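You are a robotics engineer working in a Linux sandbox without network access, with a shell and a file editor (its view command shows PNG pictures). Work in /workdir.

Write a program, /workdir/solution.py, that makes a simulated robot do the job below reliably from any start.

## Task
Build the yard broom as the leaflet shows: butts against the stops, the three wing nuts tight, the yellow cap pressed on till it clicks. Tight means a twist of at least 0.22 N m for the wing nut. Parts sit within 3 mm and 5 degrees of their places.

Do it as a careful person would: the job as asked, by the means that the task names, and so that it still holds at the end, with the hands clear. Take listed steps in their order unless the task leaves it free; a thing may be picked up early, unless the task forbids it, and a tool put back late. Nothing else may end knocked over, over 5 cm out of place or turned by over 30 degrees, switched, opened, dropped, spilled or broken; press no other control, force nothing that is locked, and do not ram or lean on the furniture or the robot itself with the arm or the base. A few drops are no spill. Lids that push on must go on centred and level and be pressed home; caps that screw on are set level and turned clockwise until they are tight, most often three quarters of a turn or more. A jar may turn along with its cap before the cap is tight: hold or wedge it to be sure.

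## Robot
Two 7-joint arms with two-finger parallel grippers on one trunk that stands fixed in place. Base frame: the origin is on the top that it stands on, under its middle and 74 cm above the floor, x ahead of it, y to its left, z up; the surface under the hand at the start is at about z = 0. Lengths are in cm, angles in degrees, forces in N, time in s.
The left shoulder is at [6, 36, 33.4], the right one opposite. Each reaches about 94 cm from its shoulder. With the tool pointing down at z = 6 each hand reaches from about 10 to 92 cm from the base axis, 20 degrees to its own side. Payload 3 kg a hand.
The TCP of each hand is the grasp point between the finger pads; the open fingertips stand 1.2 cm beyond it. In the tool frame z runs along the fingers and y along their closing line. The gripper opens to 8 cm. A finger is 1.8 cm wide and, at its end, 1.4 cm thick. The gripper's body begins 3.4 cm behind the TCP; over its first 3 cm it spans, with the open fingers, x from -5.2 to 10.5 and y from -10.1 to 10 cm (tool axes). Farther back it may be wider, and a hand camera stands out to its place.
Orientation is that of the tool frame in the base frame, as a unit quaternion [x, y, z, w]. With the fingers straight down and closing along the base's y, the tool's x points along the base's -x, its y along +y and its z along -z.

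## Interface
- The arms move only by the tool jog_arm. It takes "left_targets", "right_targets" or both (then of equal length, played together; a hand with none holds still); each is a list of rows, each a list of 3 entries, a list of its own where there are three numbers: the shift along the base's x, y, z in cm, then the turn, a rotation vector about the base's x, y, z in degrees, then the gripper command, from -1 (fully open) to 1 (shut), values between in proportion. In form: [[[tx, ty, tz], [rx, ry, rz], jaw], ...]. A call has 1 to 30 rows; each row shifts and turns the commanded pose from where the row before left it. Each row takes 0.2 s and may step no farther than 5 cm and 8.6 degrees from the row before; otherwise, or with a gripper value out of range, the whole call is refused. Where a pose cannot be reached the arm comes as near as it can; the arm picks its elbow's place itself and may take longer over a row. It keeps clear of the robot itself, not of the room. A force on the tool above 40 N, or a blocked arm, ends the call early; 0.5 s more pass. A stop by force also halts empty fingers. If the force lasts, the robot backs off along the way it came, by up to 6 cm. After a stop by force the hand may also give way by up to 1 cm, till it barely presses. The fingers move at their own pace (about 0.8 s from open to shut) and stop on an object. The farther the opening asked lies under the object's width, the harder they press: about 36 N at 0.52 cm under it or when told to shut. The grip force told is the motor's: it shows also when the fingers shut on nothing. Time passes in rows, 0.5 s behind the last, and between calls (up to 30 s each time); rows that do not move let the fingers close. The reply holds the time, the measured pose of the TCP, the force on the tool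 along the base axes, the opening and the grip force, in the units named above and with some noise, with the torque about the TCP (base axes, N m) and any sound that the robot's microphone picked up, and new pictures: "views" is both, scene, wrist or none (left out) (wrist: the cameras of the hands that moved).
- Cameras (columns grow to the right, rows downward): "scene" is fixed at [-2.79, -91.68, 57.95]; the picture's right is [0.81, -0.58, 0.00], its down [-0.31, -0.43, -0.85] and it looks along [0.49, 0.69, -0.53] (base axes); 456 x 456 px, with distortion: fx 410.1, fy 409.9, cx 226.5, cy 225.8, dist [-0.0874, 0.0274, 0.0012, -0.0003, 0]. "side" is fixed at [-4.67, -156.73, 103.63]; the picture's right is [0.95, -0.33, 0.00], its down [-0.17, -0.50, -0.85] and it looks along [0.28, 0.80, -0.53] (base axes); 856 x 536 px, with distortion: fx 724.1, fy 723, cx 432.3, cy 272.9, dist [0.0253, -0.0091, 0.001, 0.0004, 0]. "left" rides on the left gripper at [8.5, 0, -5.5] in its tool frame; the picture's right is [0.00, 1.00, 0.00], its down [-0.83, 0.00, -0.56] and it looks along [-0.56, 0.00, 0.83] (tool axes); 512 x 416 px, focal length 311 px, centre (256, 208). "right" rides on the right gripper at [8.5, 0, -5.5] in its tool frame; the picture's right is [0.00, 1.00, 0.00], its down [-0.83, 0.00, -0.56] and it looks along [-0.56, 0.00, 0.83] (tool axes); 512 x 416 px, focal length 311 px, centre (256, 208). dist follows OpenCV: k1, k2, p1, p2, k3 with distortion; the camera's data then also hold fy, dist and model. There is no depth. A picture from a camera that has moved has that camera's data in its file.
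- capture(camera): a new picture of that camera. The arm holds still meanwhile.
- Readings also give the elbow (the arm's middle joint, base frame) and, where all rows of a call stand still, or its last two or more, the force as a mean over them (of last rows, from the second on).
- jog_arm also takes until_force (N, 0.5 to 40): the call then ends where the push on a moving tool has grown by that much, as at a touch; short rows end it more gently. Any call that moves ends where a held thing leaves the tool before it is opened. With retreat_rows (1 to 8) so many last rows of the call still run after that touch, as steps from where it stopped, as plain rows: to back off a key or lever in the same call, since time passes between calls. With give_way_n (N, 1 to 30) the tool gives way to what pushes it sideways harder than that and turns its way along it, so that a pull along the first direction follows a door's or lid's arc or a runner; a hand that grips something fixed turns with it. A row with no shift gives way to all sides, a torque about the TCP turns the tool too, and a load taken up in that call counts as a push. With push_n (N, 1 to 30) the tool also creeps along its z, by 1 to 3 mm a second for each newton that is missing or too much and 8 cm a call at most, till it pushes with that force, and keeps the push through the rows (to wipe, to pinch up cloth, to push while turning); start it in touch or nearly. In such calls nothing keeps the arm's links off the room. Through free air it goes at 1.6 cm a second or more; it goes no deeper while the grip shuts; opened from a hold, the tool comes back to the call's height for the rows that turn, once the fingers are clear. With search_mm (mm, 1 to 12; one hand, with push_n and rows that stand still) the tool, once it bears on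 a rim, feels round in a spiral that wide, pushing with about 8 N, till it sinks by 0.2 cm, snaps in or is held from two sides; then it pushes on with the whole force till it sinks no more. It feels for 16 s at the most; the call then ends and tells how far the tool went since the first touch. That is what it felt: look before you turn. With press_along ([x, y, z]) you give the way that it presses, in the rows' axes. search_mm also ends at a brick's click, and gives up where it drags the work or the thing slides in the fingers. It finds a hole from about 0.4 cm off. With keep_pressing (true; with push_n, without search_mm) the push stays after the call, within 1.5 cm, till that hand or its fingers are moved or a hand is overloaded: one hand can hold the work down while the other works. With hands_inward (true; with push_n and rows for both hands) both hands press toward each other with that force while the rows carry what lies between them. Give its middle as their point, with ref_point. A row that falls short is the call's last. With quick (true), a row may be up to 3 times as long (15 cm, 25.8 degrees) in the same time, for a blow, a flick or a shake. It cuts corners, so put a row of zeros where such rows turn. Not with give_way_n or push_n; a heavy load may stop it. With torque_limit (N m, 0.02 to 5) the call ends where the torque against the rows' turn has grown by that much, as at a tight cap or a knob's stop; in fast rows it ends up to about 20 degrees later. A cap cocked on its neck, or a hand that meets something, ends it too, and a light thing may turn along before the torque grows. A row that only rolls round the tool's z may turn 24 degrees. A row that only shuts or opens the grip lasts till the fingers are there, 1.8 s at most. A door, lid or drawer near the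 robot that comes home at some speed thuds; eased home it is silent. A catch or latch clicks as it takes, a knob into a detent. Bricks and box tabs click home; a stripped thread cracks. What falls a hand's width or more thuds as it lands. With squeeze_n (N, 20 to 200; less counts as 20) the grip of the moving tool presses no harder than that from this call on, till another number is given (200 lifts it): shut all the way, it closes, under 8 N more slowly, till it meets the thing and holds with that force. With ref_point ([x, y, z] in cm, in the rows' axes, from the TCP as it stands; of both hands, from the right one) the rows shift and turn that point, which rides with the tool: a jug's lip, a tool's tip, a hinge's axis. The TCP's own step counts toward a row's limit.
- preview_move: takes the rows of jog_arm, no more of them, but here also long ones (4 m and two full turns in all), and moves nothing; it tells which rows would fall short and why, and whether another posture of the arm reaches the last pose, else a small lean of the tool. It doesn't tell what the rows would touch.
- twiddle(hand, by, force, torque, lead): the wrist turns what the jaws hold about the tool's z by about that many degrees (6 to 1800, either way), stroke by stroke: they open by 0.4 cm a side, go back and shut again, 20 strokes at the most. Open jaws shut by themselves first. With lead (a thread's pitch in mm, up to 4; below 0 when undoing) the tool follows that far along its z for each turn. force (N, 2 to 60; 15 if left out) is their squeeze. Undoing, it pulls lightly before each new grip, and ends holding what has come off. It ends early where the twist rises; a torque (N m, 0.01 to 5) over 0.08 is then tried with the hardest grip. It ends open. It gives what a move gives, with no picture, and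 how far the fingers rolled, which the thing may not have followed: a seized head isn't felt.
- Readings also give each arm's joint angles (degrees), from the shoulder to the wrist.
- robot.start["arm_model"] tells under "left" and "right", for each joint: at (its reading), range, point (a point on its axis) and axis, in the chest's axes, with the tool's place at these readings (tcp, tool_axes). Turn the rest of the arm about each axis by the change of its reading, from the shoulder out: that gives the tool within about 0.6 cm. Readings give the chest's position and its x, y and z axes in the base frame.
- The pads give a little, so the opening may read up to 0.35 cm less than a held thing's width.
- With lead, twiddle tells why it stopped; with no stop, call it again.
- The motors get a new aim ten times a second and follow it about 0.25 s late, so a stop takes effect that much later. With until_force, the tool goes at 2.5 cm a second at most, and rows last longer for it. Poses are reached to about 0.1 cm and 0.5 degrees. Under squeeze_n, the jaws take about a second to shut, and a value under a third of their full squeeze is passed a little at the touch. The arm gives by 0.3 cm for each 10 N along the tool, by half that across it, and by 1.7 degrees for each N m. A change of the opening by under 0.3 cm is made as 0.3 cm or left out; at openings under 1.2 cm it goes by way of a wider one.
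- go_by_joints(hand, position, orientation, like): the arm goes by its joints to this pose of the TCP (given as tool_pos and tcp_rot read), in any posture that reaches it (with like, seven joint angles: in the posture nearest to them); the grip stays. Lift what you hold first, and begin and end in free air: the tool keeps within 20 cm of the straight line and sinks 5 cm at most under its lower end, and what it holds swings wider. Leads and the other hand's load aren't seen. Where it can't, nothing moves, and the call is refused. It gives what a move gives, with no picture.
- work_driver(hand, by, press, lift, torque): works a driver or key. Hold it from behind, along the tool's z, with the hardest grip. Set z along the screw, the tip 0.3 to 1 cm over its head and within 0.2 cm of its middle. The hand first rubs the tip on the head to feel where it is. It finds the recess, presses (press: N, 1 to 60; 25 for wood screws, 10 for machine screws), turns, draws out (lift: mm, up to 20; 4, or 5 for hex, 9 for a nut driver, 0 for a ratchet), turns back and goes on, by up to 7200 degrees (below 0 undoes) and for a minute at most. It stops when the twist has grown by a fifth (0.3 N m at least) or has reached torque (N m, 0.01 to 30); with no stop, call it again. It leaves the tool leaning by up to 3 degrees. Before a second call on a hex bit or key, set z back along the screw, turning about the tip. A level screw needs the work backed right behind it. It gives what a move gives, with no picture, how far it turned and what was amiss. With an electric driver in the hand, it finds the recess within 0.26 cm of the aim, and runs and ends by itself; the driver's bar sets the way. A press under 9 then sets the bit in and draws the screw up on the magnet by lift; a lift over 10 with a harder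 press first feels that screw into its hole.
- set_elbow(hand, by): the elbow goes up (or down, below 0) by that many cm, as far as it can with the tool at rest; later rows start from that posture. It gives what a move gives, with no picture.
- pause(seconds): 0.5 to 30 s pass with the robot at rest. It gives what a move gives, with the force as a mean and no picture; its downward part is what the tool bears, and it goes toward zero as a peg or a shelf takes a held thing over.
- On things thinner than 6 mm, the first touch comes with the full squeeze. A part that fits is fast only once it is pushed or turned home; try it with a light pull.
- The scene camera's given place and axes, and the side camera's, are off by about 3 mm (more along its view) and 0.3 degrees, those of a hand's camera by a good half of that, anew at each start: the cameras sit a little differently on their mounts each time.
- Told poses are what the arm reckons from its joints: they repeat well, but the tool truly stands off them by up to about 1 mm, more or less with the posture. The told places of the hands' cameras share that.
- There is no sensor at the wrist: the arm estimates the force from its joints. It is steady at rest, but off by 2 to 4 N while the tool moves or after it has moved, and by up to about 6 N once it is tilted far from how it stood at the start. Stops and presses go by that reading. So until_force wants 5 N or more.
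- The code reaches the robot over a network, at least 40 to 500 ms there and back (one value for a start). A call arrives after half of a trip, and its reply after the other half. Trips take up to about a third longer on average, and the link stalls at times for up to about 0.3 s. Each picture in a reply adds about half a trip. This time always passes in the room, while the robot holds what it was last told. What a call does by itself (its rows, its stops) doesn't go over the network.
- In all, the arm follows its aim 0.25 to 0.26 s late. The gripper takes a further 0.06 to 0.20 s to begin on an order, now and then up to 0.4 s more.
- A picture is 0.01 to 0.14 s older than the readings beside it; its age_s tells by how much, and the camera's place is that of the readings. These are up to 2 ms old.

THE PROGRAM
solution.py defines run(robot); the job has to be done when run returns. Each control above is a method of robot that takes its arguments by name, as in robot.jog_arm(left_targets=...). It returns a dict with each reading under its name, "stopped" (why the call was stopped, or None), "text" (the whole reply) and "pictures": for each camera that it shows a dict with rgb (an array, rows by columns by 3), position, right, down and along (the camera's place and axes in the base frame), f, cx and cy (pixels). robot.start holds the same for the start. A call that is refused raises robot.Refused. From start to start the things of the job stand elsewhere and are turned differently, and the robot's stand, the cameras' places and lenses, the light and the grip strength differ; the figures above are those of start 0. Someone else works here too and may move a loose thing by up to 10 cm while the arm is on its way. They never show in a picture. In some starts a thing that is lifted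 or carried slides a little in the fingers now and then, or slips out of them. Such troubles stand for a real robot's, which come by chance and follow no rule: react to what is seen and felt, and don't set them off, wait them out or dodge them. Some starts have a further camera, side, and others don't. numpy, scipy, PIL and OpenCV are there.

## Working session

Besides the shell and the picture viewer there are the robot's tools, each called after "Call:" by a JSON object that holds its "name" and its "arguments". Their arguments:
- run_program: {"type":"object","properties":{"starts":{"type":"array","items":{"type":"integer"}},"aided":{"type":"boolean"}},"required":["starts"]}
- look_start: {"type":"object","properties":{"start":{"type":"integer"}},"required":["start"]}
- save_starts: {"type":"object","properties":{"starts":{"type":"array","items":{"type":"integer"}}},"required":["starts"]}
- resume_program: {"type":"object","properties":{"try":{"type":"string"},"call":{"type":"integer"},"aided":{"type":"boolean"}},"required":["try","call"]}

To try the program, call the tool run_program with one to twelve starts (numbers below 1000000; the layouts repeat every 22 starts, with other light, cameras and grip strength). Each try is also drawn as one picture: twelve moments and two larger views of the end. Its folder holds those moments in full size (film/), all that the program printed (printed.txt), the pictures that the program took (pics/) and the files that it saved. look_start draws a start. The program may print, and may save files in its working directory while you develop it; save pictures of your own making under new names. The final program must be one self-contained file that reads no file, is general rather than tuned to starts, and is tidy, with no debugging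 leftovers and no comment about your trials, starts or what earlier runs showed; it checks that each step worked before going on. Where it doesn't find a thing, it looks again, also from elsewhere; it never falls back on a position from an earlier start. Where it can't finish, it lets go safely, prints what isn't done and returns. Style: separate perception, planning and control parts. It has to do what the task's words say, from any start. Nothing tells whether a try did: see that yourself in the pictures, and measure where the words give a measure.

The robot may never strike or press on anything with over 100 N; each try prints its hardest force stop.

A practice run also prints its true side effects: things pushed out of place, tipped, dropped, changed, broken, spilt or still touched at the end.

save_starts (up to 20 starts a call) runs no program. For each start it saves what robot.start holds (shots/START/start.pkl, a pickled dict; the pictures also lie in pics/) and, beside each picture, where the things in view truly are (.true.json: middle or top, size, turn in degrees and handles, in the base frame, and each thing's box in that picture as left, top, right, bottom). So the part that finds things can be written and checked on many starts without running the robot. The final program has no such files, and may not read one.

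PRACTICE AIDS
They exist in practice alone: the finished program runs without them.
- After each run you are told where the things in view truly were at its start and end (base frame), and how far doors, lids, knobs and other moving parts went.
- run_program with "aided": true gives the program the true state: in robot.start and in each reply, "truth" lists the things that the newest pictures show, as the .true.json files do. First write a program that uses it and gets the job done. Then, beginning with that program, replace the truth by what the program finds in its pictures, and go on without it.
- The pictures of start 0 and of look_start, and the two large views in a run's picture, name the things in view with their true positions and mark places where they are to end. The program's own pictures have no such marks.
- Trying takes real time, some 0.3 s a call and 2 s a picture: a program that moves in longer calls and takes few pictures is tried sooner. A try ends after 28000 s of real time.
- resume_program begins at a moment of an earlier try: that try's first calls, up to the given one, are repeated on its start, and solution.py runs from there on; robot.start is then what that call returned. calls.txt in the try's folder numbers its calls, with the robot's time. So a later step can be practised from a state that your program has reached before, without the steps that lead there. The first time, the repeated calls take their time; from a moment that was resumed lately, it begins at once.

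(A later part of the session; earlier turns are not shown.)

```bash
cd /workdir && cat src/p40_plan.py
```

```text
# ======================================================================================
# Planning. A stance is a tool pose as six numbers: x, y, z, yaw, pitch and roll.
# ======================================================================================

Solid = namedtuple("Solid", "low high pad", defaults=[0.0])
Kind = namedtuple("Kind", "name solids shape find grasps rest", defaults=[None] * 4)
# A grasp: the tool's pose in the thing's axes, the width between the fingers and their opening
# before. An exact one is fit for assembly. The hand first looks from peek farther on the camera's
# side, and it sets the thing down with the pitch put, which may tip the thing over.
Grasp = namedtuple("Grasp", "tool width opening cost exact peek put", defaults=[0.0, False, 0.0, 0.0])
Transfer = namedtuple("Transfer", "arm grasp target")

FINGERTIP = 1.2
HOVER = 7.0


class Thing:
    """Something on the table. Once it is in the broom it has a seat: its pose in the shell's axes."""

    def __init__(self, kind, pose):
        self.kind, self.pose, self.seat, self.lost = kind, pose, None, False

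    @property
    def middle(self):
        return self.pose(middle_of(self.kind))

    @property
    def body(self):
        return moved(self.pose, balls(self.kind.solids))


def corners(solid):
    return np.array(list(itertools.product(*zip(np.subtract(solid.low, solid.pad), np.add(solid.high, solid.pad)))))


def balls(solids, spacing=1.5):
    """Rows of x, y, z and radius that fill these solids."""
    return np.array([(*point, solid.pad) for solid in solids for point in itertools.product(
        *(np.linspace(a, b, int(np.ceil((b - a) / spacing)) + 1) for a, b in zip(solid.low, solid.high)))])


def middle_of(kind):
    return np.mean([np.add(solid.low, solid.high) / 2 for solid in kind.solids], axis=0)


def lowest(body):
    return np.min(body[:, 2] - body[:, 3])


def moved(pose, body):
    return np.column_stack([pose(body[:, :3]), body[:, 3]])


@functools.lru_cache(maxsize=None)
def gripper_balls(opening):
    inner = opening / 2
    fingers = [Solid((-0.9, min(side * a, side * b), z0), (0.9, max(side * a, side * b), z1)) for side in (1, -1)
               for a, b, z0, z1 in ((inner, inner + 1.4, -0.6, FINGERTIP), (inner + 0.3, inner + 2.3, -3.4, -1.8))]
    housing = [Solid((-1.6, -8.6, -8.9), (1.6, 8.6, -4.9), 1.5), Solid((-5.2, -1.8, -8.5), (-5.2, 1.8, -4.5)),
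               Solid((9.23, 0, -6.58), (9.23, 0, -6.58), 1.85), Solid((4, 0, -9), (8, 0, -9), 1.2),
               Solid((0, 0, -22), (0, 0, -14), 6.0)]
    return np.vstack([balls(fingers, 1.0), balls(housing, 2.0)])


class Obstacles:
    """The solids of some things. The arms shun the robot's own parts by a little more."""

    def __init__(self, things):
        pairs = [(thing, solid) for thing in things for solid in thing.kind.solids]
        self.things = [thing for thing, _ in pairs]
        self.axes = np.array([thing.pose.R for thing in self.things]).reshape(-1, 3, 3)
        self.centres = np.array([t.pose(np.add(s.low, s.high) / 2) for t, s in pairs]).reshape(-1, 3)
        self.halves = np.array([np.subtract(s.high, s.low) / 2 for _, s in pairs]).reshape(-1, 3)
        self.pads = np.array([solid.pad for _, solid in pairs])
        self.shunned = np.array([3.0 * (thing.kind is ARM_BASE) for thing in self.things])
        self.spans = np.einsum("nij,nj->ni", np.abs(self.axes), self.halves) + (self.pads + self.shunned)[:, None]

    def clearances(self, spots):
        """How far each of these spots on the table is from the nearest solid."""
        points = np.column_stack([spots[:, :2], np.full(len(spots), 1.5)])
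        local = np.einsum("pnj,njk->pnk", points[:, None] - self.centres, self.axes)
        return np.min(np.linalg.norm(np.maximum(np.abs(local) - self.halves, 0), axis=-1) - self.pads, axis=1)

    def near(self, body, margin, shy=False):
        """The things that come nearer to these balls than the margin."""
        reach = body[:, 3].max() + margin
        low, high = body[:, :3].min(0) - reach, body[:, :3].max(0) + reach
        found = []
        for n in np.flatnonzero(np.all((self.centres + self.spans > low) & (self.centres - self.spans < high), 1)):
            outside = np.maximum(np.abs((body[:, :3] - self.centres[n]) @ self.axes[n]) - self.halves[n], 0)
            gap = np.min(np.sqrt(np.einsum("ij,ij->i", outside, outside)) - body[:, 3])
            if gap - self.pads[n] - shy * self.shunned[n] < margin and self.things[n] not in found:
                found.append(self.things[n])
        return found

    def meet_arm(self, arm, stances):
        """Whether an arm's links touch anything but the robot, which keeps clear of itself."""
        return any(thing.kind not in (ARM_BASE, POLE, IDLE_HAND) for thing in self.near(arm.links(stances), 0.0))


def stance_axes(stances):
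    return Rotation.from_euler("ZYX", stances[..., 3:] * (1, -1, 1), degrees=True).as_matrix() * (-1, 1, -1)


def stance_pose(stance):
    return Pose(stance[:3], stance_axes(stance))


def raised(stance, by):
    return stance + (0, 0, by, 0, 0, 0)


def backed(stance, by, aside=0.0):
    """The stance drawn back along the tool, and shifted toward the camera's side."""
    return stance + np.r_[stance_axes(stance) @ (aside, 0, -by), 0, 0, 0]


def between(a, b, step, angle):
    """The stances that lead evenly from a to b in steps no longer than these, b among them."""
    change = b - a
    count = max(np.linalg.norm(change[:3]) / step, (np.hypot(*change[3:5]) + abs(change[5])) / angle, 1)
    return np.linspace(a, b, int(np.ceil(count - 1e-9)) + 1)[1:]


class Arm:
    """What one arm can reach with its elbow up."""
    UPPER, FORE, WRIST, HAND = 32.66, 39.28, 8.8, 20.7

    def __init__(self, side, model, chest):
        self.side = side
        self.shoulder = np.add(chest, model["point"][0])
        self.mid_roll = np.mean(model["range"][6]) * np.sign(model["axis"][0][2] * -1)
        self.half_roll = np.ptp(model["range"][6]) / 2
        self.least_stretch = 20.8

    def stance(self, pose):
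        """The stance of a tool pose, with the yaw that lies in the range of the last joint."""
        yaw, pitch, roll = Rotation.from_matrix(pose.R * (-1, 1, -1)).as_euler("ZYX", degrees=True)
        middle = heading(pose.p - self.shoulder) + self.mid_roll
        return np.array([*pose.p, middle + wrap(yaw - middle), -pitch, roll])

    def posture(self, stances):
        """Per stance: the tool's axes, the level way outward, the way from wrist to hand, the wrist, the forearm's slope."""
        stances = np.atleast_2d(stances)
        axes = stance_axes(stances)
        along = axes[:, :, 2]
        hub = stances[:, :3] - self.HAND * along - self.shoulder
        outward = unit(hub * (1, 1, 0))
        offset = unit(outward - np.sum(outward * along, 1, keepdims=True) * along)
        wrist = hub - self.WRIST * offset
        stretch = np.linalg.norm(wrist, axis=1)
        bend = np.arccos(np.clip((self.FORE ** 2 + stretch ** 2 - self.UPPER ** 2) / (2 * self.FORE * stretch), -1, 1))
        return axes, outward, offset, wrist, np.arcsin(wrist[:, 2] / stretch) - bend

    def ease(self, stances):
        """How far the worst of these stances is from the arm's limits; below zero it is out of reach.

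        A tool that leans sideways counts as a limit, for it makes the elbow swing out.
        """
        axes, outward, offset, wrist, slope = self.posture(stances)
        along, stretch = axes[:, :, 2], np.linalg.norm(wrist, axis=1)
        flex = np.degrees(slope - np.arctan2(np.sum(outward * along, 1), -along[:, 2])) + 77.9
        aside = np.degrees(np.arcsin(np.abs(np.sum(np.cross(outward, EZ) * along, 1))))
        roll = np.degrees(np.arctan2(np.sum(offset * axes[:, :, 1], 1), -np.sum(offset * axes[:, :, 0], 1)))
        return np.min([stretch - self.least_stretch, 69.5 - stretch, np.sum(wrist * outward, 1) - 11.0,
                       (flex + 22.0 - 1.5 * aside) / 2, (21.5 - aside) / 3,
                       (self.half_roll - 6.0 - 0.6 * aside - np.abs(wrap(-roll - self.mid_roll))) / 4])

    def comfort(self, points):
        """How far within its reach each of these points on the table lies, for a tool that points down."""
        own, other = (np.linalg.norm((points - self.shoulder * (1, side, 1))[..., :2], axis=-1) for side in (1, -1))
        return np.min([own - self.least_stretch - 9.5, 75.0 - own, other - 24.0], axis=0)

    def links(self, stances):
        """Balls that fill the wrist and the forearm at these stances."""
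        _, outward, _, wrist, slope = self.posture(stances)
        forearm = np.cos(slope)[:, None] * outward + np.sin(slope)[:, None] * EZ
        centres = np.vstack([self.shoulder + wrist - back * forearm for back in (0, 10, 20, 30, self.FORE)])
        return np.column_stack([centres, np.full(len(centres), 8.0)])


def lowest_corner(pitch):
    """How far the lower corner of a fingertip lies under the TCP."""
    return FINGERTIP * np.cos(np.radians(pitch)) + 0.9 * abs(np.sin(np.radians(pitch)))


def shell_grasps(pose):
    return [Grasp(tool_pose((2.3, 0, SHELL_FLOOR + 0.12 + FINGERTIP), yaw), 3.34, 5.0, 0, True) for yaw in (0, 180)]


def cover_grasps(pose):
    """By the knob; the exact ones bring a hole into the camera's view."""
    return [Grasp(tool_pose((KNOB_X, y, COVER_THICK + 0.15 + FINGERTIP), yaw), KNOB_WIDTH, 3.8, 0, y * yaw < 0, 2.0)
            for y in (0, 2.9, -2.9) for yaw in (90, -90)]


def bar_grasps(pose):
    depth = min(BAR_THICK + 0.4, pose.p[2] - 0.03)
    return [Grasp(tool_pose((0, y, FINGERTIP - depth), yaw), 2 * BAR_HALF[0], 4.2, 0, y * yaw < 0, 2.0)
            for y in (0, 2.9, -2.9) for yaw in (90, -90)]


def bundle_grasps(pose):
    """The exact ones have the tie in the camera's view."""
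    return [Grasp(tool_pose((x, 0, FINGERTIP - 0.6), yaw), width, width + 1.3, abs(x - 17) / 2, yaw == 0 and 12 < x < 17,
                  max(x - 5, 0) * (yaw == 0 and x < 17))
            for x, width in ((16, 2.1), (13.5, 2.0), (22, 2.3), (28, 2.6), (7.5, 1.8), (3, 1.8)) for yaw in (0, 180)]


def handle_grasps(pose):
    return [Grasp(tool_pose((x, 0, FINGERTIP - 0.9), yaw), 2 * radius, 4.0, abs(x - 15) / 4, yaw == 0 and x < 12, 3.0)
            for x, radius in ((10.8, HANDLE_RADIUS), (16, HANDLE_RADIUS), (23, SPIGOT_RADIUS)) for yaw in (0, 180)]


def washer_grasps(pose):
    depth = min(WASHER_THICK + 0.1, pose.p[2] - 0.03)
    return [Grasp(tool_pose((0, 0, FINGERTIP - depth), yaw), 2 * WASHER_RADIUS, 3.4, 0, True, -6.0) for yaw in (0, 180)]


def is_upright(pose, axis):
    return pose.R[2, axis] > 0.7


def grip_grasps(pose):
    """A standing grip is laid on its side where that can be done."""
    width = 2 * GRIP_RADIUS
    if not is_upright(pose, 0):
        return [Grasp(tool_pose((x, 0, FINGERTIP - 1.1), yaw), width, 4.6, abs(x - 6) / 2, yaw == 0 and x == 6)
                for x in (6.0, 2.5, 9.5) for yaw in (0, 180)]
    return [Grasp(pose.inv() @ tool_pose(pose(x * EX), yaw, pitch), width, 5.0, cost, put=put)
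            for x, pitch, put, cost in ((9.0, 40, -48, 0), (9.0, -55, 28, 1), (9.0, 26, -48, 2), (9.6, 0, 0, 30))
            for yaw in range(0, 360, 15)]


def cap_grasps(pose):
    width = 2 * CAP_RADIUS
    if not is_upright(pose, 0):
        return [Grasp(tool_pose((1.3, 0, FINGERTIP - 1.05), yaw), width, 4.2, 0, yaw == 0) for yaw in (0, 180)]
    return [Grasp(pose.inv() @ tool_pose(pose.p + (lowest_corner(pitch) + 0.2) * EZ, yaw, pitch), width, 4.2, cost, put=put)
            for pitch, put, cost in ((-45, 28, 0), (28, -45, 0), (0, 0, 30)) for yaw in range(0, 360, 15)]


def nut_grasps(pose):
    """An upright nut is taken by its boss. A lying one is taken by its wing tips and stood up."""
    if is_upright(pose, 2):
        return [Grasp(tool_pose((0, 0, FINGERTIP + 0.15), yaw), 2 * BOSS_RADIUS, 2.8, 0, True, -6.0) for yaw in (0, 180)]
    thread, floor = heading(pose.R[:, 2]), pose.p[2] - BOSS_RADIUS
    span, grasps = 3.4 * np.hypot(*pose.R[:2, 0]), []
    for yaw, pitch, put, cost in ((180, 20, -48, 0), (0, -40, 28, 0), (180, 0, 0, 30), (0, 0, 0, 30)):
        tips = pose(1.45 * EZ) * (1, 1, 0) + 0.012 * abs(pitch) * level(thread)
        tool = tool_pose(tips + (floor + 0.08 + lowest_corner(pitch)) * EZ, thread + yaw, pitch)
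        grasps.append(Grasp(pose.inv() @ tool, span, 4.6, cost, put=put))
    for yaw in (90, -90):
        tool = tool_pose(pose(0.8 * EZ) * (1, 1, 0) + (floor + 0.1 + FINGERTIP) * EZ, thread + yaw)
        grasps.append(Grasp(pose.inv() @ tool, 1.6, 3.0, 34))
    return grasps


def rests_level(height):
    """A function that tells how a thing comes to rest on the table when let go at a pose."""
    return lambda pose: Pose.flat(*pose.p[:2], height, pose.yaw)


def bundle_rest(pose):
    return rests_level(0.0)(pose) @ BUNDLE_REST


def tube_rest(radius):
    return lambda pose: standing(pose.p * (1, 1, 0)) if is_upright(pose, 0) else rests_level(radius)(pose)


def nut_rest(pose):
    if is_upright(pose, 2):
        return rests_level(0.0)(pose)
    return lying_nut(pose(0.95 * EZ) * (1, 1, 0) + BOSS_RADIUS * EZ, heading(pose.R[:, 2]))


def rod(start, end, radius):
    return Solid((start + 0.6 * radius, 0, 0), (end - 0.6 * radius, 0, 0), radius)


def plate(top):
    return [Solid((-7.4, -12, 0), (1.5, 12, top)), Solid((1.5, -8.5, 0), (4.5, 8.5, top)),
            Solid((4.5, -4.5, 0), (7.4, 4.5, top))]


SHELL = Kind("shell", plate(SHELL_FLOOR)
             + [Solid((-7.4, -10, 0), (0.8, 10, STOP_TOP)), Solid((1.2, -1.7, 0), (7.2, 1.7, 1.9))]
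             + [Solid(stud + STUD_RADIUS * EZ, stud + (STUD_TOP - STUD_RADIUS) * EZ, STUD_RADIUS) for stud in STUDS],
             shell_shape, find_shells, shell_grasps, rests_level(0))
COVER = Kind("cover", plate(COVER_THICK) + [Solid((KNOB_X - 1, -5.9, 0), (KNOB_X + 1, 5.9, KNOB_TOP))],
             cover_shape, find_covers, cover_grasps, rests_level(0))
BAR = Kind("clamp bar", [Solid((-1.3, -11.8, -BAR_THICK), (1.3, 11.8, 0))],
           bar_shape, find_bars, bar_grasps, rests_level(BAR_THICK))
BUNDLE = Kind("bundle", [rod(0, 9.5, BUTT_RADIUS), rod(9, 21, 1.12), rod(20, BUNDLE_LENGTH, 1.4)],
              bundle_shape, find_bundles, bundle_grasps, bundle_rest)
HANDLE = Kind("handle", [rod(0, HANDLE_STEP, HANDLE_RADIUS), rod(HANDLE_STEP - 1, HANDLE_LENGTH, SPIGOT_RADIUS)],
              handle_shape, find_handles, handle_grasps, rests_level(HANDLE_RADIUS))
WASHER = Kind("washer", [Solid((-0.9, -0.9, -WASHER_THICK), (0.9, 0.9, 0))],
              washer_shape, fit_washer, washer_grasps, rests_level(WASHER_THICK))
NUT = Kind("wing nut", [Solid((-0.6, -0.6, 0), (0.6, 0.6, BOSS_HEIGHT)), Solid((-1.5, 0, 1.0), (1.5, 0, 1.7), 0.2)],
           nut_shape, fit_nut, nut_grasps, nut_rest)
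GRIP = Kind("grip", [rod(0, GRIP_LENGTH, GRIP_RADIUS)], grip_shape, find_grips, grip_grasps, tube_rest(GRIP_RADIUS))
CAP = Kind("cap", [Solid((0.7, -0.7, -0.7), (1.6, 0.7, 0.7), 0.7), rod(2.3, CAP_LENGTH, 0.9)],
           cap_shape, find_caps, cap_grasps, tube_rest(CAP_RADIUS))
TRAY = Kind("tray", [Solid((-4.8, -13.5, 0), (4.8, 13.5, TRAY_TOP))]
            + [Solid((0.9, y - 0.5, 0), (5.0, y + 0.5, 2.0)) for y in (-7, 7)]
            + [Solid((x - 1.5, y - 0.35, 0), (x + 1.5, y + 0.35, 1.7)) for x, y, _ in WASHERS_ON_TRAY],
            tray_shape, find_trays)
LEAFLET = Kind("leaflet", [Solid((0, -LEAFLET_HALF, -16), (32, LEAFLET_HALF, 0), 0.3)])
OTHER_WORK = Kind("other work", [Solid((20, -100, 0), (100, 0, 30))])
WALL = Kind("wall", [Solid((0, -200, 0), (20, 200, 150))])
ARM_BASE = Kind("robot", [Solid((0, 0, 0), (0, 0, 45), 7.5), Solid((-16, -6.5, 0), (-3, 6.5, 1), 3.0)])
POLE = Kind("pole", [Solid((-4, 0, 0), (0, 0, 60), 5.5)])
IDLE_HAND = Kind("idle hand", [Solid((-4, -9, -25), (9, 9, 0), 2.0)])
# The room that the broom takes, and that which the hands need round and over it.
HEAD_ROOM = Kind("head", plate(STUD_TOP))
FAN_ROOM = Kind("fan", [Solid((x - 7, -half, 0), (x, half, 3)) for x, half in zip(range(-7, -35, -7), (11, 12, 13, 14.3))])
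LANE_ROOM = Kind("lane", [Solid((7, -3.5, 0), (50, 3.5, 3))])
HAND_ROOM = Kind("hands", [Solid((-19, -20, 6), (6, 20, 25)), Solid((6, -10, 6), (48, 10, 25))])


def slot(number):
    """Where a bundle lies in the shell: the grooves fan out from a point on the handle's side."""
    return (Pose.flat(FAN_CENTRE, 0, SHELL_FLOOR + BUTT_RADIUS, 180 + (number - 3.5) * FAN_STEP)
            @ Pose(STOP_RADIUS * EX))


class Workshop:
    """What is known of the table, and the plans that follow from it."""

    def __init__(self, arms):
        self.arms = arms
        self.parts = []
        self.fixtures = [Thing(ARM_BASE, Pose(arm.shoulder * (1, 1, 0))) for arm in arms]
        self.fixtures += [Thing(POLE, Pose()), Thing(WALL, Pose((87.5, 0, 0)))]
        self.site = None

    def all(self, kind):
        return [thing for thing in self.parts + self.fixtures if thing.kind is kind]

    def loose(self, kind):
        return [thing for thing in self.all(kind) if not thing.seat]

    def fitted(self, kind):
        return [thing for thing in self.all(kind) if thing.seat]

    def one(self, kind):
        return self.all(kind)[0]

    def obstacles(self, *but):
        return Obstacles([thing for thing in self.parts + self.fixtures if thing not in but])

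    def rooms(self, *kinds):
        return [Thing(kind, self.site) for kind in kinds]

    def set_site(self, pose):
        """The shell is to lie here, or lies here with all that is fitted to it."""
        self.site = pose
        for thing in self.parts:
            if thing.seat:
                thing.pose = pose @ thing.seat

    def floor(self, spot):
        """The height of what a small thing at this spot would lie on."""
        tops = [0.0]
        for thing, outline, top in ((self.one(TRAY), rectangle(*TRAY_HALF), TRAY_TOP), (self.one(COVER), OUTLINE, COVER_THICK)):
            if cv2.pointPolygonTest(np.float32(outline), tuple(thing.pose.inv()(spot)[:2]), False) > 0:
                tops.append(thing.pose.p[2] + top)
        return max(tops)

    def vacant(self, points):
        """Which of these points lie on no known thing but the tray."""
        leaflet = self.one(LEAFLET)
        local = leaflet.pose.inv()(points * (1, 1, 0))
        known = Obstacles([t for t in self.parts + self.fixtures if not t.lost and t.kind not in (TRAY, LEAFLET)])
        return (known.clearances(points) > 0.7) & ((local[:, 0] < -0.5) | (np.abs(local[:, 1]) > LEAFLET_HALF + 2))

    def is_new(self, kind, pose):
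        """Whether a thing at this pose is none of those of its kind whose places are known."""
        return all(other.lost or np.linalg.norm(other.middle - pose(middle_of(kind))) > 1.5 for other in self.all(kind))

    def in_the_way(self, body, margin):
        return Obstacles([thing for thing in self.parts if not thing.seat]).near(body, margin)

    def site_costs(self, poses):
        """Per pose of the shell: how strained the arms are there, and how much must go by way of the table."""
        axes, origins = np.array([pose.R for pose in poses]), np.array([pose.p for pose in poses])

        def comfort(point):
            return np.array([arm.comfort(axes @ point + origins) for arm in self.arms])

        knob, fan = KNOB_X * EX, [slot(number)(15 * EX) for number in (0, 7)]
        errands = [(self.one(BAR).middle, knob, 3.0), (self.one(COVER).pose(knob), knob, 1.5),
                   (self.one(HANDLE).pose(11 * EX), 12 * EX, 0.5)]
        errands += [(bundle.pose(15 * EX), np.mean(fan, axis=0), 0.7) for bundle in self.all(BUNDLE)]
        errands += [(washer.middle, stud, 4.0) for washer, stud in zip(self.all(WASHER), STUDS)]
        costs = sum(cost * np.all(np.minimum(comfort(place), [[arm.comfort(source)] for arm in self.arms]) < 0.5, axis=0)
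                    for source, place, cost in errands)
        alone = np.min([comfort(place).max(0) for place in (*fan, *STUDS, 12 * EX)], axis=0)
        together = np.minimum(comfort(knob), np.minimum(comfort(27 * EX), comfort(42 * EX))[::-1]).max(0)
        return costs - 2 * np.minimum(alone, 3) - 2 * np.minimum(together, 3) + 50 * (np.minimum(alone, together) < 0)

    def choose_site(self):
        """The shell's pose from which both arms do the whole job best, with least to clear away."""
        yaws = [side * 90 + lean for side in (1, -1) for lean in range(-12, 13, 4)]
        poses = [Pose.flat(x, y, 0, yaw) for x, y, yaw in itertools.product(range(26, 50), range(-30, 70), yaws)]
        costs = self.site_costs(poses) + [abs(wrap(pose.yaw - 90, 180)) / 20 for pose in poses]
        fixed, shell = Obstacles(self.fixtures), self.one(SHELL)
        loose = Obstacles([thing for thing in self.parts if thing is not shell])
        head, fan, lane, hands = (balls(kind.solids, 2.5) for kind in (HEAD_ROOM, FAN_ROOM, LANE_ROOM, HAND_ROOM))
        best = (np.inf, None)
        for number in np.argsort(costs):
            cost, pose = costs[number], poses[number]
            if cost > best[0]:
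                break
            if not fixed.near(moved(pose, np.vstack([head, fan, lane])), 1.2) and not fixed.near(moved(pose, hands), 1.0):
                cost += len(loose.near(moved(pose, head), 1.5)) + 0.3 * len(loose.near(moved(pose, fan), 0.5))
                best = min(best, (cost, pose), key=lambda choice: choice[0])
        if best[1] is None:
            raise Trouble("there is no room to build the broom")
        self.set_site(best[1])

    def parking_stance(self, arm):
        """High up and drawn in, turned away from the other arm as far as the wall lets it."""
        walls = Obstacles(self.all(WALL))
        for yaw in np.sign(arm.shoulder[1]) * np.arange(50, -31, -10):
            stance = np.r_[arm.shoulder[:2] + 32 * level(yaw)[:2], 42, yaw, 0, 0]
            if not walls.near(moved(stance_pose(stance), gripper_balls(8.0)), 6.0):
                break
        return stance

    def allows(self, arm, tool, opening, obstacles, peek=0.0):
        """Whether the arm can come down to this tool pose from above."""
        if tool.R[2, 2] > -0.3:
            return False
        stance, hand = arm.stance(tool), gripper_balls(round(opening, 1))
        body, above = moved(tool, hand), [raised(stance, HOVER), backed(stance, HOVER), backed(stance, HOVER, peek)]
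        return (lowest(body) > -0.05 and arm.ease([stance, *above]) > 0
                and not obstacles.near(body, 0.1, shy=True) and not obstacles.meet_arm(arm, stance)
                and not any(obstacles.near(moved(stance_pose(up), hand), 0.9, shy=True) for up in above))

    def picks(self, thing, pose, exact=False, without=None):
        """The arms and grasps by which a thing at this pose can be taken."""
        obstacles = self.obstacles(thing, without)
        grasps = [grasp._replace(peek=grasp.peek * exact) for grasp in thing.kind.grasps(pose) if grasp.exact or not exact]
        return [(arm, grasp) for grasp in grasps for arm in self.arms
                if self.allows(arm, pose @ grasp.tool, grasp.opening, obstacles, grasp.peek)]

    def blockers(self, thing):
        """The loose things without which this one could be taken."""
        return [other for other in self.parts if other is not thing and not other.seat
                and self.picks(thing, thing.pose, without=other)]

    def effort(self, transfer, pose):
        """What a transfer of a thing from this pose costs: a poor grasp, much turning, a strained arm."""
        arm, grasp, target = transfer
        start, goal = arm.stance(pose @ grasp.tool), arm.stance(target @ grasp.tool)
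        return grasp.cost + abs(goal[3] - start[3]) / 60 - min(arm.ease([start, goal]), 6.0)

    def deliveries(self, thing, pose, targets):
        """The ways to bring a thing from this pose to one of its places in the broom, best first."""
        fixed = Obstacles(self.fixtures)
        ways = [Transfer(arm, grasp, target) for arm, grasp in self.picks(thing, pose, exact=True) for target in targets
                if self.allows(arm, target @ grasp.tool, grasp.opening, fixed)]
        return sorted(ways, key=lambda way: self.effort(way, pose))

    def parkings(self, thing, suits):
        """Ways to set a thing down clear of all else and of the broom, at a pose that suits, best first."""
        others = self.obstacles(thing)
        reserved = Obstacles(self.rooms(HEAD_ROOM, FAN_ROOM, LANE_ROOM))
        body, middle = balls(thing.kind.solids, 2.5), middle_of(thing.kind)
        spots = np.array(list(itertools.product(range(20, 75, 3), range(-60, 96, 3), range(-180, 180, 20))), float)
        spots = spots[others.clearances(spots[:, :2]) > 3.0]
        picks = sorted(self.picks(thing, thing.pose), key=lambda pick: self.effort(Transfer(*pick, thing.pose), thing.pose))
        choices = []
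        for number, (arm, grasp) in enumerate(picks[:16]):
            start = arm.stance(thing.pose @ grasp.tool)
            radii = np.linalg.norm(spots[:, :2] - arm.shoulder[:2], axis=1)
            costs = (grasp.cost + number / 4 + np.linalg.norm(spots[:, :2] - thing.pose(middle)[:2], axis=1) / 8
                     + np.abs(spots[:, 2]) / 60 + np.maximum(np.abs(radii - 52) - 14, 0) / 2)
            choices += [(cost, arm, grasp, x, y, start[3] + yaw) for cost, (x, y, yaw) in zip(costs, spots) if cost < 45]
        for _, arm, grasp, x, y, yaw in sorted(choices, key=lambda choice: choice[0])[:30000]:
            tool = tool_pose((0, 0, 0), yaw, grasp.put)
            target = tool @ grasp.tool.inv()
            height = 0.08 - min(lowest(moved(target, body)), -lowest_corner(grasp.put))
            target = target.shifted((x, y, height) - target(middle) * (1, 1, 0))
            footprint = moved(target, body)
            if (footprint[:, 0].min() > 12 and not reserved.near(footprint, 2.5)
                    and not others.near(footprint, 3.2 if footprint[:, 2].max() < 6 else 9.0)
                    and self.allows(arm, target @ grasp.tool, grasp.opening, others) and suits(thing.kind.rest(target))):
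                yield Transfer(arm, grasp, target)

    def routes(self, arm, start, goal, opening, load, obstacles):
        """Ways from one stance to another, clear of the obstacles: up, across, by a hub if need be, down."""
        hand = gripper_balls(round(opening, 1))

        def clear(stances, margin):
            stances = np.vstack([stances[:1]] + [between(a, b, 2.5, 6.0) for a, b in zip(stances, stances[1:])])
            if arm.ease(stances[1:]) < min(0.0, arm.ease(start) - 1.0) or obstacles.meet_arm(arm, stances[1:]):
                return False
            axes = stance_axes(stances)
            for body, shy in ((load, False), (hand, True)):
                if body is not None:
                    points = (body[:, :3] @ axes.transpose(0, 2, 1) + stances[:, None, :3]).reshape(-1, 3)
                    swept = np.column_stack([points, np.tile(body[:, 3], len(stances))])
                    if lowest(swept) < min(margin, 0.5) or obstacles.near(swept, margin, shy):
                        return False
            return True

        first, last = (end * (1, 1, 1, 1, 0, 0) for end in (start, goal))
        crossings = [[start, goal], [start, first, last, goal]]
        for x, y in itertools.product(range(30, 62, 6), range(-48, 84, 8)):
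            turns = [np.array([x, y, 0, yaw, 0, 0]) for yaw in (start[3], (start[3] + goal[3]) / 2, goal[3])]
            crossings += [[start, turns[1], goal], [start, *turns[::2], goal], [start, first, *turns[::2], last, goal]]
        choices = [(rise + 3 * len(way) + np.linalg.norm(np.diff(np.array(way)[:, :2], axis=0), axis=1).sum(), rise, way)
                   for way in crossings for rise in (0, 3, 7, 12, 20, 30)]
        for _, rise, way in sorted(choices, key=lambda choice: choice[0])[:400]:
            way = np.array(way)
            way[:, 2] = np.maximum(way[:, 2], min(start[2], goal[2]) + rise)
            if clear(way, 0.8):
                yield [*way, goal]

    def viewpoints(self, arm, eye, near):
        """Stances that put the hand camera at this place, looking down; those like a given stance first."""
        tools = [tool_pose(eye, near[3] + yaw, -20) @ Pose(-CAMERA_MOUNT.p) for yaw in range(0, 360, 20)]
        stances = [arm.stance(tool) for tool in tools if self.allows(arm, tool, 8.0, self.obstacles())]
        return sorted(stances, key=lambda s: abs(s[3] - near[3]) / 30 - min(arm.ease(s), 4.0))
```

```bash
cd /workdir && cat src/p50_control.py src/p60_handle.py dev/hooks.py
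```

```text
# ======================================================================================
# Control
# ======================================================================================

class Hand:
    """One arm with its gripper and its camera. It keeps the last readings and knows its load."""

    def __init__(self, robot, arm):
        self.robot, self.arm, self.side = robot, arm, arm.side
        self.camera = Camera()
        self.bias = np.zeros(3)
        self.opening = 8.0
        self.load, self.held, self.seen = None, None, None
        self.read(robot.start)

    def read(self, reply):
        mine = {key[len(self.side) + 1:]: value for key, value in reply.items() if key.startswith(self.side)}
        self.tool = Pose(mine["tool_pos"] + self.bias, Rotation.from_quat(mine["tcp_rot"]).as_matrix())
        self.width, self.force, self.moment = mine["width"], np.array(mine["wrist_force"]), np.array(mine["moment"])
        self.stopped, self.reply = reply["stopped"], reply
        if self.load:
            self.load.pose = self.tool @ self.held

    @property
    def stance(self):
        return self.arm.stance(self.tool)

    def rows(self, stances, step=4.5, angle=8.0):
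        """The rows that lead from where the tool is through these stances."""
        path = [self.stance]
        for stance in stances:
            path.extend(between(path[-1], stance, step, angle))
        poses = [stance_pose(stance) for stance in path]
        return [self.row(b.p - a.p, turn_vector(b.R @ a.R.T)) for a, b in zip(poses, poses[1:])]

    def row(self, shift=(0, 0, 0), spin=(0, 0, 0)):
        return [[float(x) for x in shift], [float(x) for x in spin], float(np.clip(1 - self.opening / 4, -1, 1))]

    def jog(self, rows, **options):
        self.read(self.robot.jog_arm(**{self.side + "_targets": rows}, **options))

    def reaches(self, stances):
        """Ask the robot whether the arm gets through these stances."""
        reply = self.robot.preview_move(**{self.side + "_targets": self.rows(stances, 40.0, 40.0)[:30]})
        return not reply.get(self.side + " hand would fall short")

    def move(self, *stances, step=4.5):
        """Go through free air."""
        rows = self.rows(stances, step)
        for first in range(0, len(rows), 30):
            aim = self.tool.p + np.sum([row[0] for row in rows[first:first + 30]], axis=0)
            self.jog(rows[first:first + 30])
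            if self.stopped or np.linalg.norm(aim - self.tool.p) > 1.0:
                raise Trouble(f"the {self.side} arm was held up: {self.stopped or 'out of reach'}")

    def settle(self, stance, within=0.12, points=((0, 0, 0),)):
        """Bring these points of the tool right over their places at a stance.

        The joints stick in small steps, so the tool is lifted a little and comes down anew till it is there.
        """
        goal = stance_pose(stance)
        for attempt in range(16):
            if np.linalg.norm((goal(points) - self.tool(points)) * (1, 1, 0.3), axis=1).max() < within + 0.003 * attempt:
                return
            self.jog([self.row(goal.p - self.tool.p + 0.8 * EZ, turn_vector(goal.R @ self.tool.R.T)), self.row()]
                     + [self.row(-drop * EZ) for drop in (0.4, 0.25, 0.15)])

    def feel(self, shift, force=6.0, step=0.3):
        """Shift the tool slowly; tell whether something was met on the way."""
        count = int(np.clip(np.ceil(np.linalg.norm(shift) / step), 1, 30))
        self.jog([self.row(shift / count)] * count, until_force=force)
        return bool(self.stopped)

    def sink(self, height, force=6.0, step=0.3):
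        return self.feel((height - self.tool.p[2]) * EZ, force, step)

    def open(self, opening):
        self.opening, self.load = opening, None
        self.jog([self.row()])

    def shut(self):
        self.opening = 0.0
        self.jog([self.row()])

    def hold(self, thing, held):
        self.load, self.held = thing, held
        thing.pose = self.tool @ held

    def picture(self):
        self.jog([self.row()], views="wrist")
        return self.reply["pictures"][self.side]

    def look(self):
        """Take a picture, and from now on count the tool's place as that picture does."""
        view = View(self.picture(), self.camera, self.width)
        self.bias += view.tool.p - self.tool.p
        self.read(self.reply)
        return view


class Handler:
    """Finds, takes, carries and sets down things with both hands, and checks each of these."""

    def __init__(self, robot):
        start = robot.start
        arms = [Arm(side, start["arm_model"][side], start["chest position"]) for side in ("left", "right")]
        self.hands = [Hand(robot, arm) for arm in arms]
        self.shop = Workshop(arms)

    def hand(self, arm):
        return self.hands[self.shop.arms.index(arm)]

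    def other(self, hand):
        return self.hands[1 - self.hands.index(hand)]

    def survey(self):
        """Look over the whole table from high up, with one hand after the other."""
        left, right = self.hands
        left_y, right_y = left.tool.p[1], right.tool.p[1]
        tour = [(left, 50, max(left_y, 25), 0, 0),
                (right, 58, right_y - 6, -25, 0), (right, 30, right_y - 6, -30, 0),
                (left, 40, max(left_y + 5, 36), -10, 0),
                (right, 30, right_y + 16, -30, 0), (right, 58, right_y + 16, -25, 0),
                (right, 45, min(right_y, -25), -10, 0),
                (left, 60, left_y - 6, -25, 0), (left, 32, left_y - 6, -30, 0),
                (left, 36, left_y + 10, -30, 12), (left, 62, left_y + 10, -25, 12)]
        pictures = {hand: [] for hand in self.hands}
        for hand, x, y, pitch, roll in tour:
            hand.move(np.array([x, y, 36, 0, pitch, roll], float))
            if pitch < -20:
                pictures[hand].append(hand.picture())
        for hand in self.hands:
            calibrate(hand.camera, pictures[hand], hand.width)
        return [View(picture, hand.camera, hand.width) for hand in self.hands for picture in pictures[hand]]

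    def travel(self, hand, goal, then=()):
        """Bring a hand to a stance by a clear route, from which it can also go on through those of then."""
        load = moved(hand.held, balls(hand.load.kind.solids)) if hand.load else None
        idle = Thing(IDLE_HAND, self.other(hand).tool)
        obstacles = Obstacles([idle] + [thing for thing in self.shop.parts + self.shop.fixtures if thing is not hand.load])
        for route in itertools.islice(self.shop.routes(hand.arm, hand.stance, goal, hand.opening, load, obstacles), 8):
            if hand.reaches([*route, *then]):
                hand.move(*route, step=3.5 if hand.load else 4.8)
                return
        raise Trouble(f"the {hand.side} hand has no clear way")

    def park(self, hand):
        stance = self.shop.parking_stance(hand.arm)
        if np.linalg.norm(hand.tool.p - stance[:3]) > 2.0:
            self.travel(hand, stance)

    def bring(self, hand, goal, then=()):
        self.park(self.other(hand))
        self.travel(hand, goal, then)

    def look(self, hand):
        """A view in which the load is left out of account."""
        view = hand.look()
        for solid in hand.load.kind.solids if hand.load else ():
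            view.hide(hand.load.pose(corners(solid)))
        return view

    def refit(self, thing, views, slack=ON_TABLE, reaches=(14, 9, 6, 4, 3, 2, 1.5)):
        """Correct a thing's pose from close views; tell whether it is still there."""
        middle = Pose(thing.pose(middle_of(thing.kind)))
        fit = fit_pose(thing.kind.shape, thing.pose, views, slack, reaches, middle)
        log('refit', thing.kind.name, fp(thing.pose), '->', fp(fit.pose), round(fit.share, 2), fit.seen)
        if fit.share > 0.45:
            thing.pose = fit.pose
        return fit.share > 0.45

    def take(self, thing, arm, grasp):
        hand = self.hand(arm)
        hand.opening = grasp.opening
        goal = arm.stance(thing.pose @ grasp.tool)
        self.bring(hand, backed(goal, HOVER, grasp.peek), [backed(goal, HOVER), goal])
        if not self.refit(thing, [hand.look()]):
            raise Trouble(f"the {thing.kind.name} is not where it was")
        goal = arm.stance(thing.pose @ grasp.tool)
        hand.move(backed(goal, HOVER), backed(goal, 3.0))
        hand.settle(backed(goal, 3.0))
        along = stance_axes(goal)[:, 2]
        if hand.feel(along * (goal[2] - hand.tool.p[2]) / along[2], 8.0, 0.5):
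            raise Trouble(f"the fingers met something over the {thing.kind.name}")
        hand.shut()
        log('width', hand.width, 'expected', grasp.width)
        if not -0.5 < hand.width - grasp.width < 0.3:
            raise Trouble(f"the fingers missed the {thing.kind.name}")
        off = (hand.tool.inv() @ thing.pose @ grasp.tool).p
        hand.hold(thing, grasp.tool.inv().shifted(off * (1, 0, 1)))
        hand.seen = self.see_load(hand) if thing.kind is BUNDLE else hand.held
        hand.move(raised(goal, HOVER), step=2.5)
        return hand

    def see_load(self, hand):
        """How the load sits in the fingers, by the hand's camera."""
        view = hand.look()
        slack = (0.5, 0.05, 0.15, {'handle': 8, 'cover': 2}.get(hand.load.kind.name, 0.3), 1.0 if hand.load.kind is BUNDLE else 3.0, 0.5)
        fit = fit_pose(hand.load.kind.shape, hand.load.pose, [view], slack, (20, 14, 9, 6, 4, 3, 2, 1.5), hand.tool)
        held = hand.tool.inv() @ fit.pose
        change = held @ hand.held.inv()
        log('in hand', hand.load.kind.name, change.p, turn_vector(change.R), round(fit.share, 2), fit.seen)
        if fit.share < 0.3:
            raise Trouble(f"the {hand.load.kind.name} is not in the fingers as it was taken")
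        return held

    def check_load(self, hand):
        seen = self.see_load(hand)
        hand.hold(hand.load, seen @ hand.seen.inv() @ hand.held)
        hand.seen = seen

    def look_down(self, point, height, hand=None):
        """A view from straight over a point, by this hand or else by the one that gets there more easily."""
        eye = np.r_[point[:2], height]
        for hand in [hand] if hand else sorted(self.hands, key=lambda h: abs(np.linalg.norm(eye - h.arm.shoulder) - 48)):
            for stance in self.shop.viewpoints(hand.arm, eye, hand.stance)[:3]:
                try:
                    self.bring(hand, stance)
                    return self.look(hand)
                except Trouble:
                    continue
        raise Trouble("no hand can look there")

    def set_down(self, hand, target, opening):
        """Let the load go on the table at this pose, and see where it came to rest."""
        thing, goal = hand.load, hand.arm.stance(target @ hand.held.inv())
        self.bring(hand, raised(goal, HOVER), [goal])
        self.check_load(hand)
        goal = hand.arm.stance(target @ hand.held.inv())
        hand.move(raised(goal, 1.5))
        hand.sink(goal[2])
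        hand.open(opening)
        thing.pose = thing.kind.rest(thing.pose)
        hand.move(backed(hand.stance, HOVER))
        if not self.refit(thing, [hand.look()]):
            raise Trouble(f"the {thing.kind.name} did not stay where it was put")

    def stow(self, thing, suits=None):
        """Move a thing out of the way, to where it can be taken again or to a pose that suits."""
        suits = suits or (lambda pose: self.shop.picks(thing, pose))
        way = next(self.shop.parkings(thing, suits), None)
        if way is None:
            raise Trouble(f"the {thing.kind.name} cannot be moved")
        log('stow', thing.kind.name, way.arm.side, way.arm.stance(thing.pose @ way.grasp.tool), way.arm.stance(way.target @ way.grasp.tool), fp(way.target))
        self.set_down(self.take(thing, way.arm, way.grasp), way.target, way.grasp.opening)

    def prepare(self, thing, targets):
        """A way to bring a thing to one of these places; if need be, it or what blocks it is moved first."""
        shop = self.shop
        for _ in range(5):
            ways = shop.deliveries(thing, thing.pose, targets)
            if ways:
                return ways[0]
            if shop.picks(thing, thing.pose):
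                self.stow(thing, lambda pose: shop.deliveries(thing, pose, targets))
            elif shop.blockers(thing):
                self.stow(shop.blockers(thing)[0])
            else:
                break
        raise Trouble(f"the {thing.kind.name} cannot be taken")


# ---------------- dev hooks (not in the final program) ----------------
import sys, pickle, time, os, traceback
np.set_printoptions(precision=2, suppress=True, linewidth=220)
_log = open('log.txt', 'w', buffering=1)
_out = sys.stdout
def log(*a): print(*a, file=_log)
def fp(p): return f'({p.p[0]:.2f},{p.p[1]:.2f},{p.p[2]:.2f} y{p.yaw:.1f} t{np.degrees(np.arcsin(np.clip(p.R[2,0],-1,1))):.1f},{np.degrees(np.arcsin(np.clip(p.R[2,1],-1,1))):.1f})'
def swivel(r, h):
    sh = np.array([6, 36 if h == 'left' else -36, 33.4]); z = Rotation.from_quat(r[h + '_tcp_rot']).as_matrix()[:, 2]
    hub = np.array(r[h + '_tool_pos']) - 20.7 * z - sh
    return float(np.cross(EZ, unit(hub * (1, 1, 0))) @ (np.array(r[h + '_elbow']) - sh))
class Spy:
    def __init__(s, robot, n0=0): s.r = robot; s.n = n0; s.start = robot.start; s.Refused = robot.Refused
    def __getattr__(s, name):
        f = getattr(s.r, name)
        def call(**kw):
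            r = f(**kw); s.n += 1; s.last = r
            hs = [h for h in ('left', 'right') if h + '_targets' in kw or kw.get('hand') == h]
            opts = {k: v for k, v in kw.items() if not k.endswith('_targets')}
            if name == 'preview_move':
                short = [r.get(h + ' hand would fall short') for h in hs]
                if any(short): log(f'  #{s.n} preview', hs, str(short)[:160])
                return r
            t = ''
            for h in hs:
                q = Rotation.from_matrix(Rotation.from_quat(r[h + '_tcp_rot']).as_matrix() * (-1, 1, -1)).as_euler('ZYX', degrees=True) * (1, -1, 1)
                t += f" {h[0].upper()}{len(kw.get(h + '_targets', []))} {np.array(r[h + '_tool_pos'])} {np.round(q, 1)} F{np.array(r[h + '_wrist_force'])} Mz{r[h + '_moment'][2]} w{r[h + '_width']} e{swivel(r, h):.0f}"
            extra = {k: v for k, v in r.items() if not k.startswith(('left', 'right', 'chest')) and k not in ('text', 'clock', 'pictures', 'stopped', 'truth')}
            log(f"  #{s.n} {r['clock']:.1f}{'' if name == 'jog_arm' else ' ' + name}{t}", opts or '', r['stopped'] or '', extra or '')
            return r
        return call
_views = []
_look = Hand.look
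def _spy_look(self):
    v = _look(self); v.n = self.robot.n
    P = dict(self.reply['pictures'][self.side]); P['rgb'] = np.asarray(P['rgb'], np.uint8)
    P.update(hand=self.side, width=self.width, offset=(self.camera.offset.p, self.camera.offset.R), gains=self.camera.gains, truth=self.reply.get('truth'))
    if SAVE_VIEWS: pickle.dump(P, open(f'v{v.n:04d}.pkl', 'wb'))
    return v
SAVE_VIEWS = True
Hand.look = _spy_look
KINDS = {k.name: k for k in list(globals().values()) if isinstance(k, Kind)}
class _P(pickle.Pickler):
    def persistent_id(s, o):
        if isinstance(o, Kind): return ('kind', o.name)
        if isinstance(o, Spy): return ('robot',)
        if isinstance(o, type) and o.__name__ in globals() and globals()[o.__name__] is o and o.__module__ == Pose.__module__: return ('class', o.__name__)
def save_state(job, name):
    rep = {h: h.reply for h in job.hands}
    for h in job.hands: h.reply = None
    _P(open(f'ck_{name}.pkl', 'wb')).dump(job)
    for h in job.hands: h.reply = rep[h]
    log(f'== checkpoint {name} at call {job.hands[0].robot.n}')
    open('ck.txt', 'a').write(f'{name} {job.hands[0].robot.n}\n')
def load_state(robot, run, name):
    n = [int(l.split()[1]) for l in open(f'/workdir/runs/{run}/ck.txt') if l.split()[0] == name][-1]
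    spy = Spy(robot, n)
    class U(pickle.Unpickler):
        def persistent_load(s, pid): return KINDS[pid[1]] if pid[0] == 'kind' else spy if pid[0] == 'robot' else globals()[pid[1]]
    job = U(open(f'/workdir/runs/{run}/ck_{name}.pkl', 'rb')).load()
    for h in job.hands: h.read(robot.start)
    return job
```

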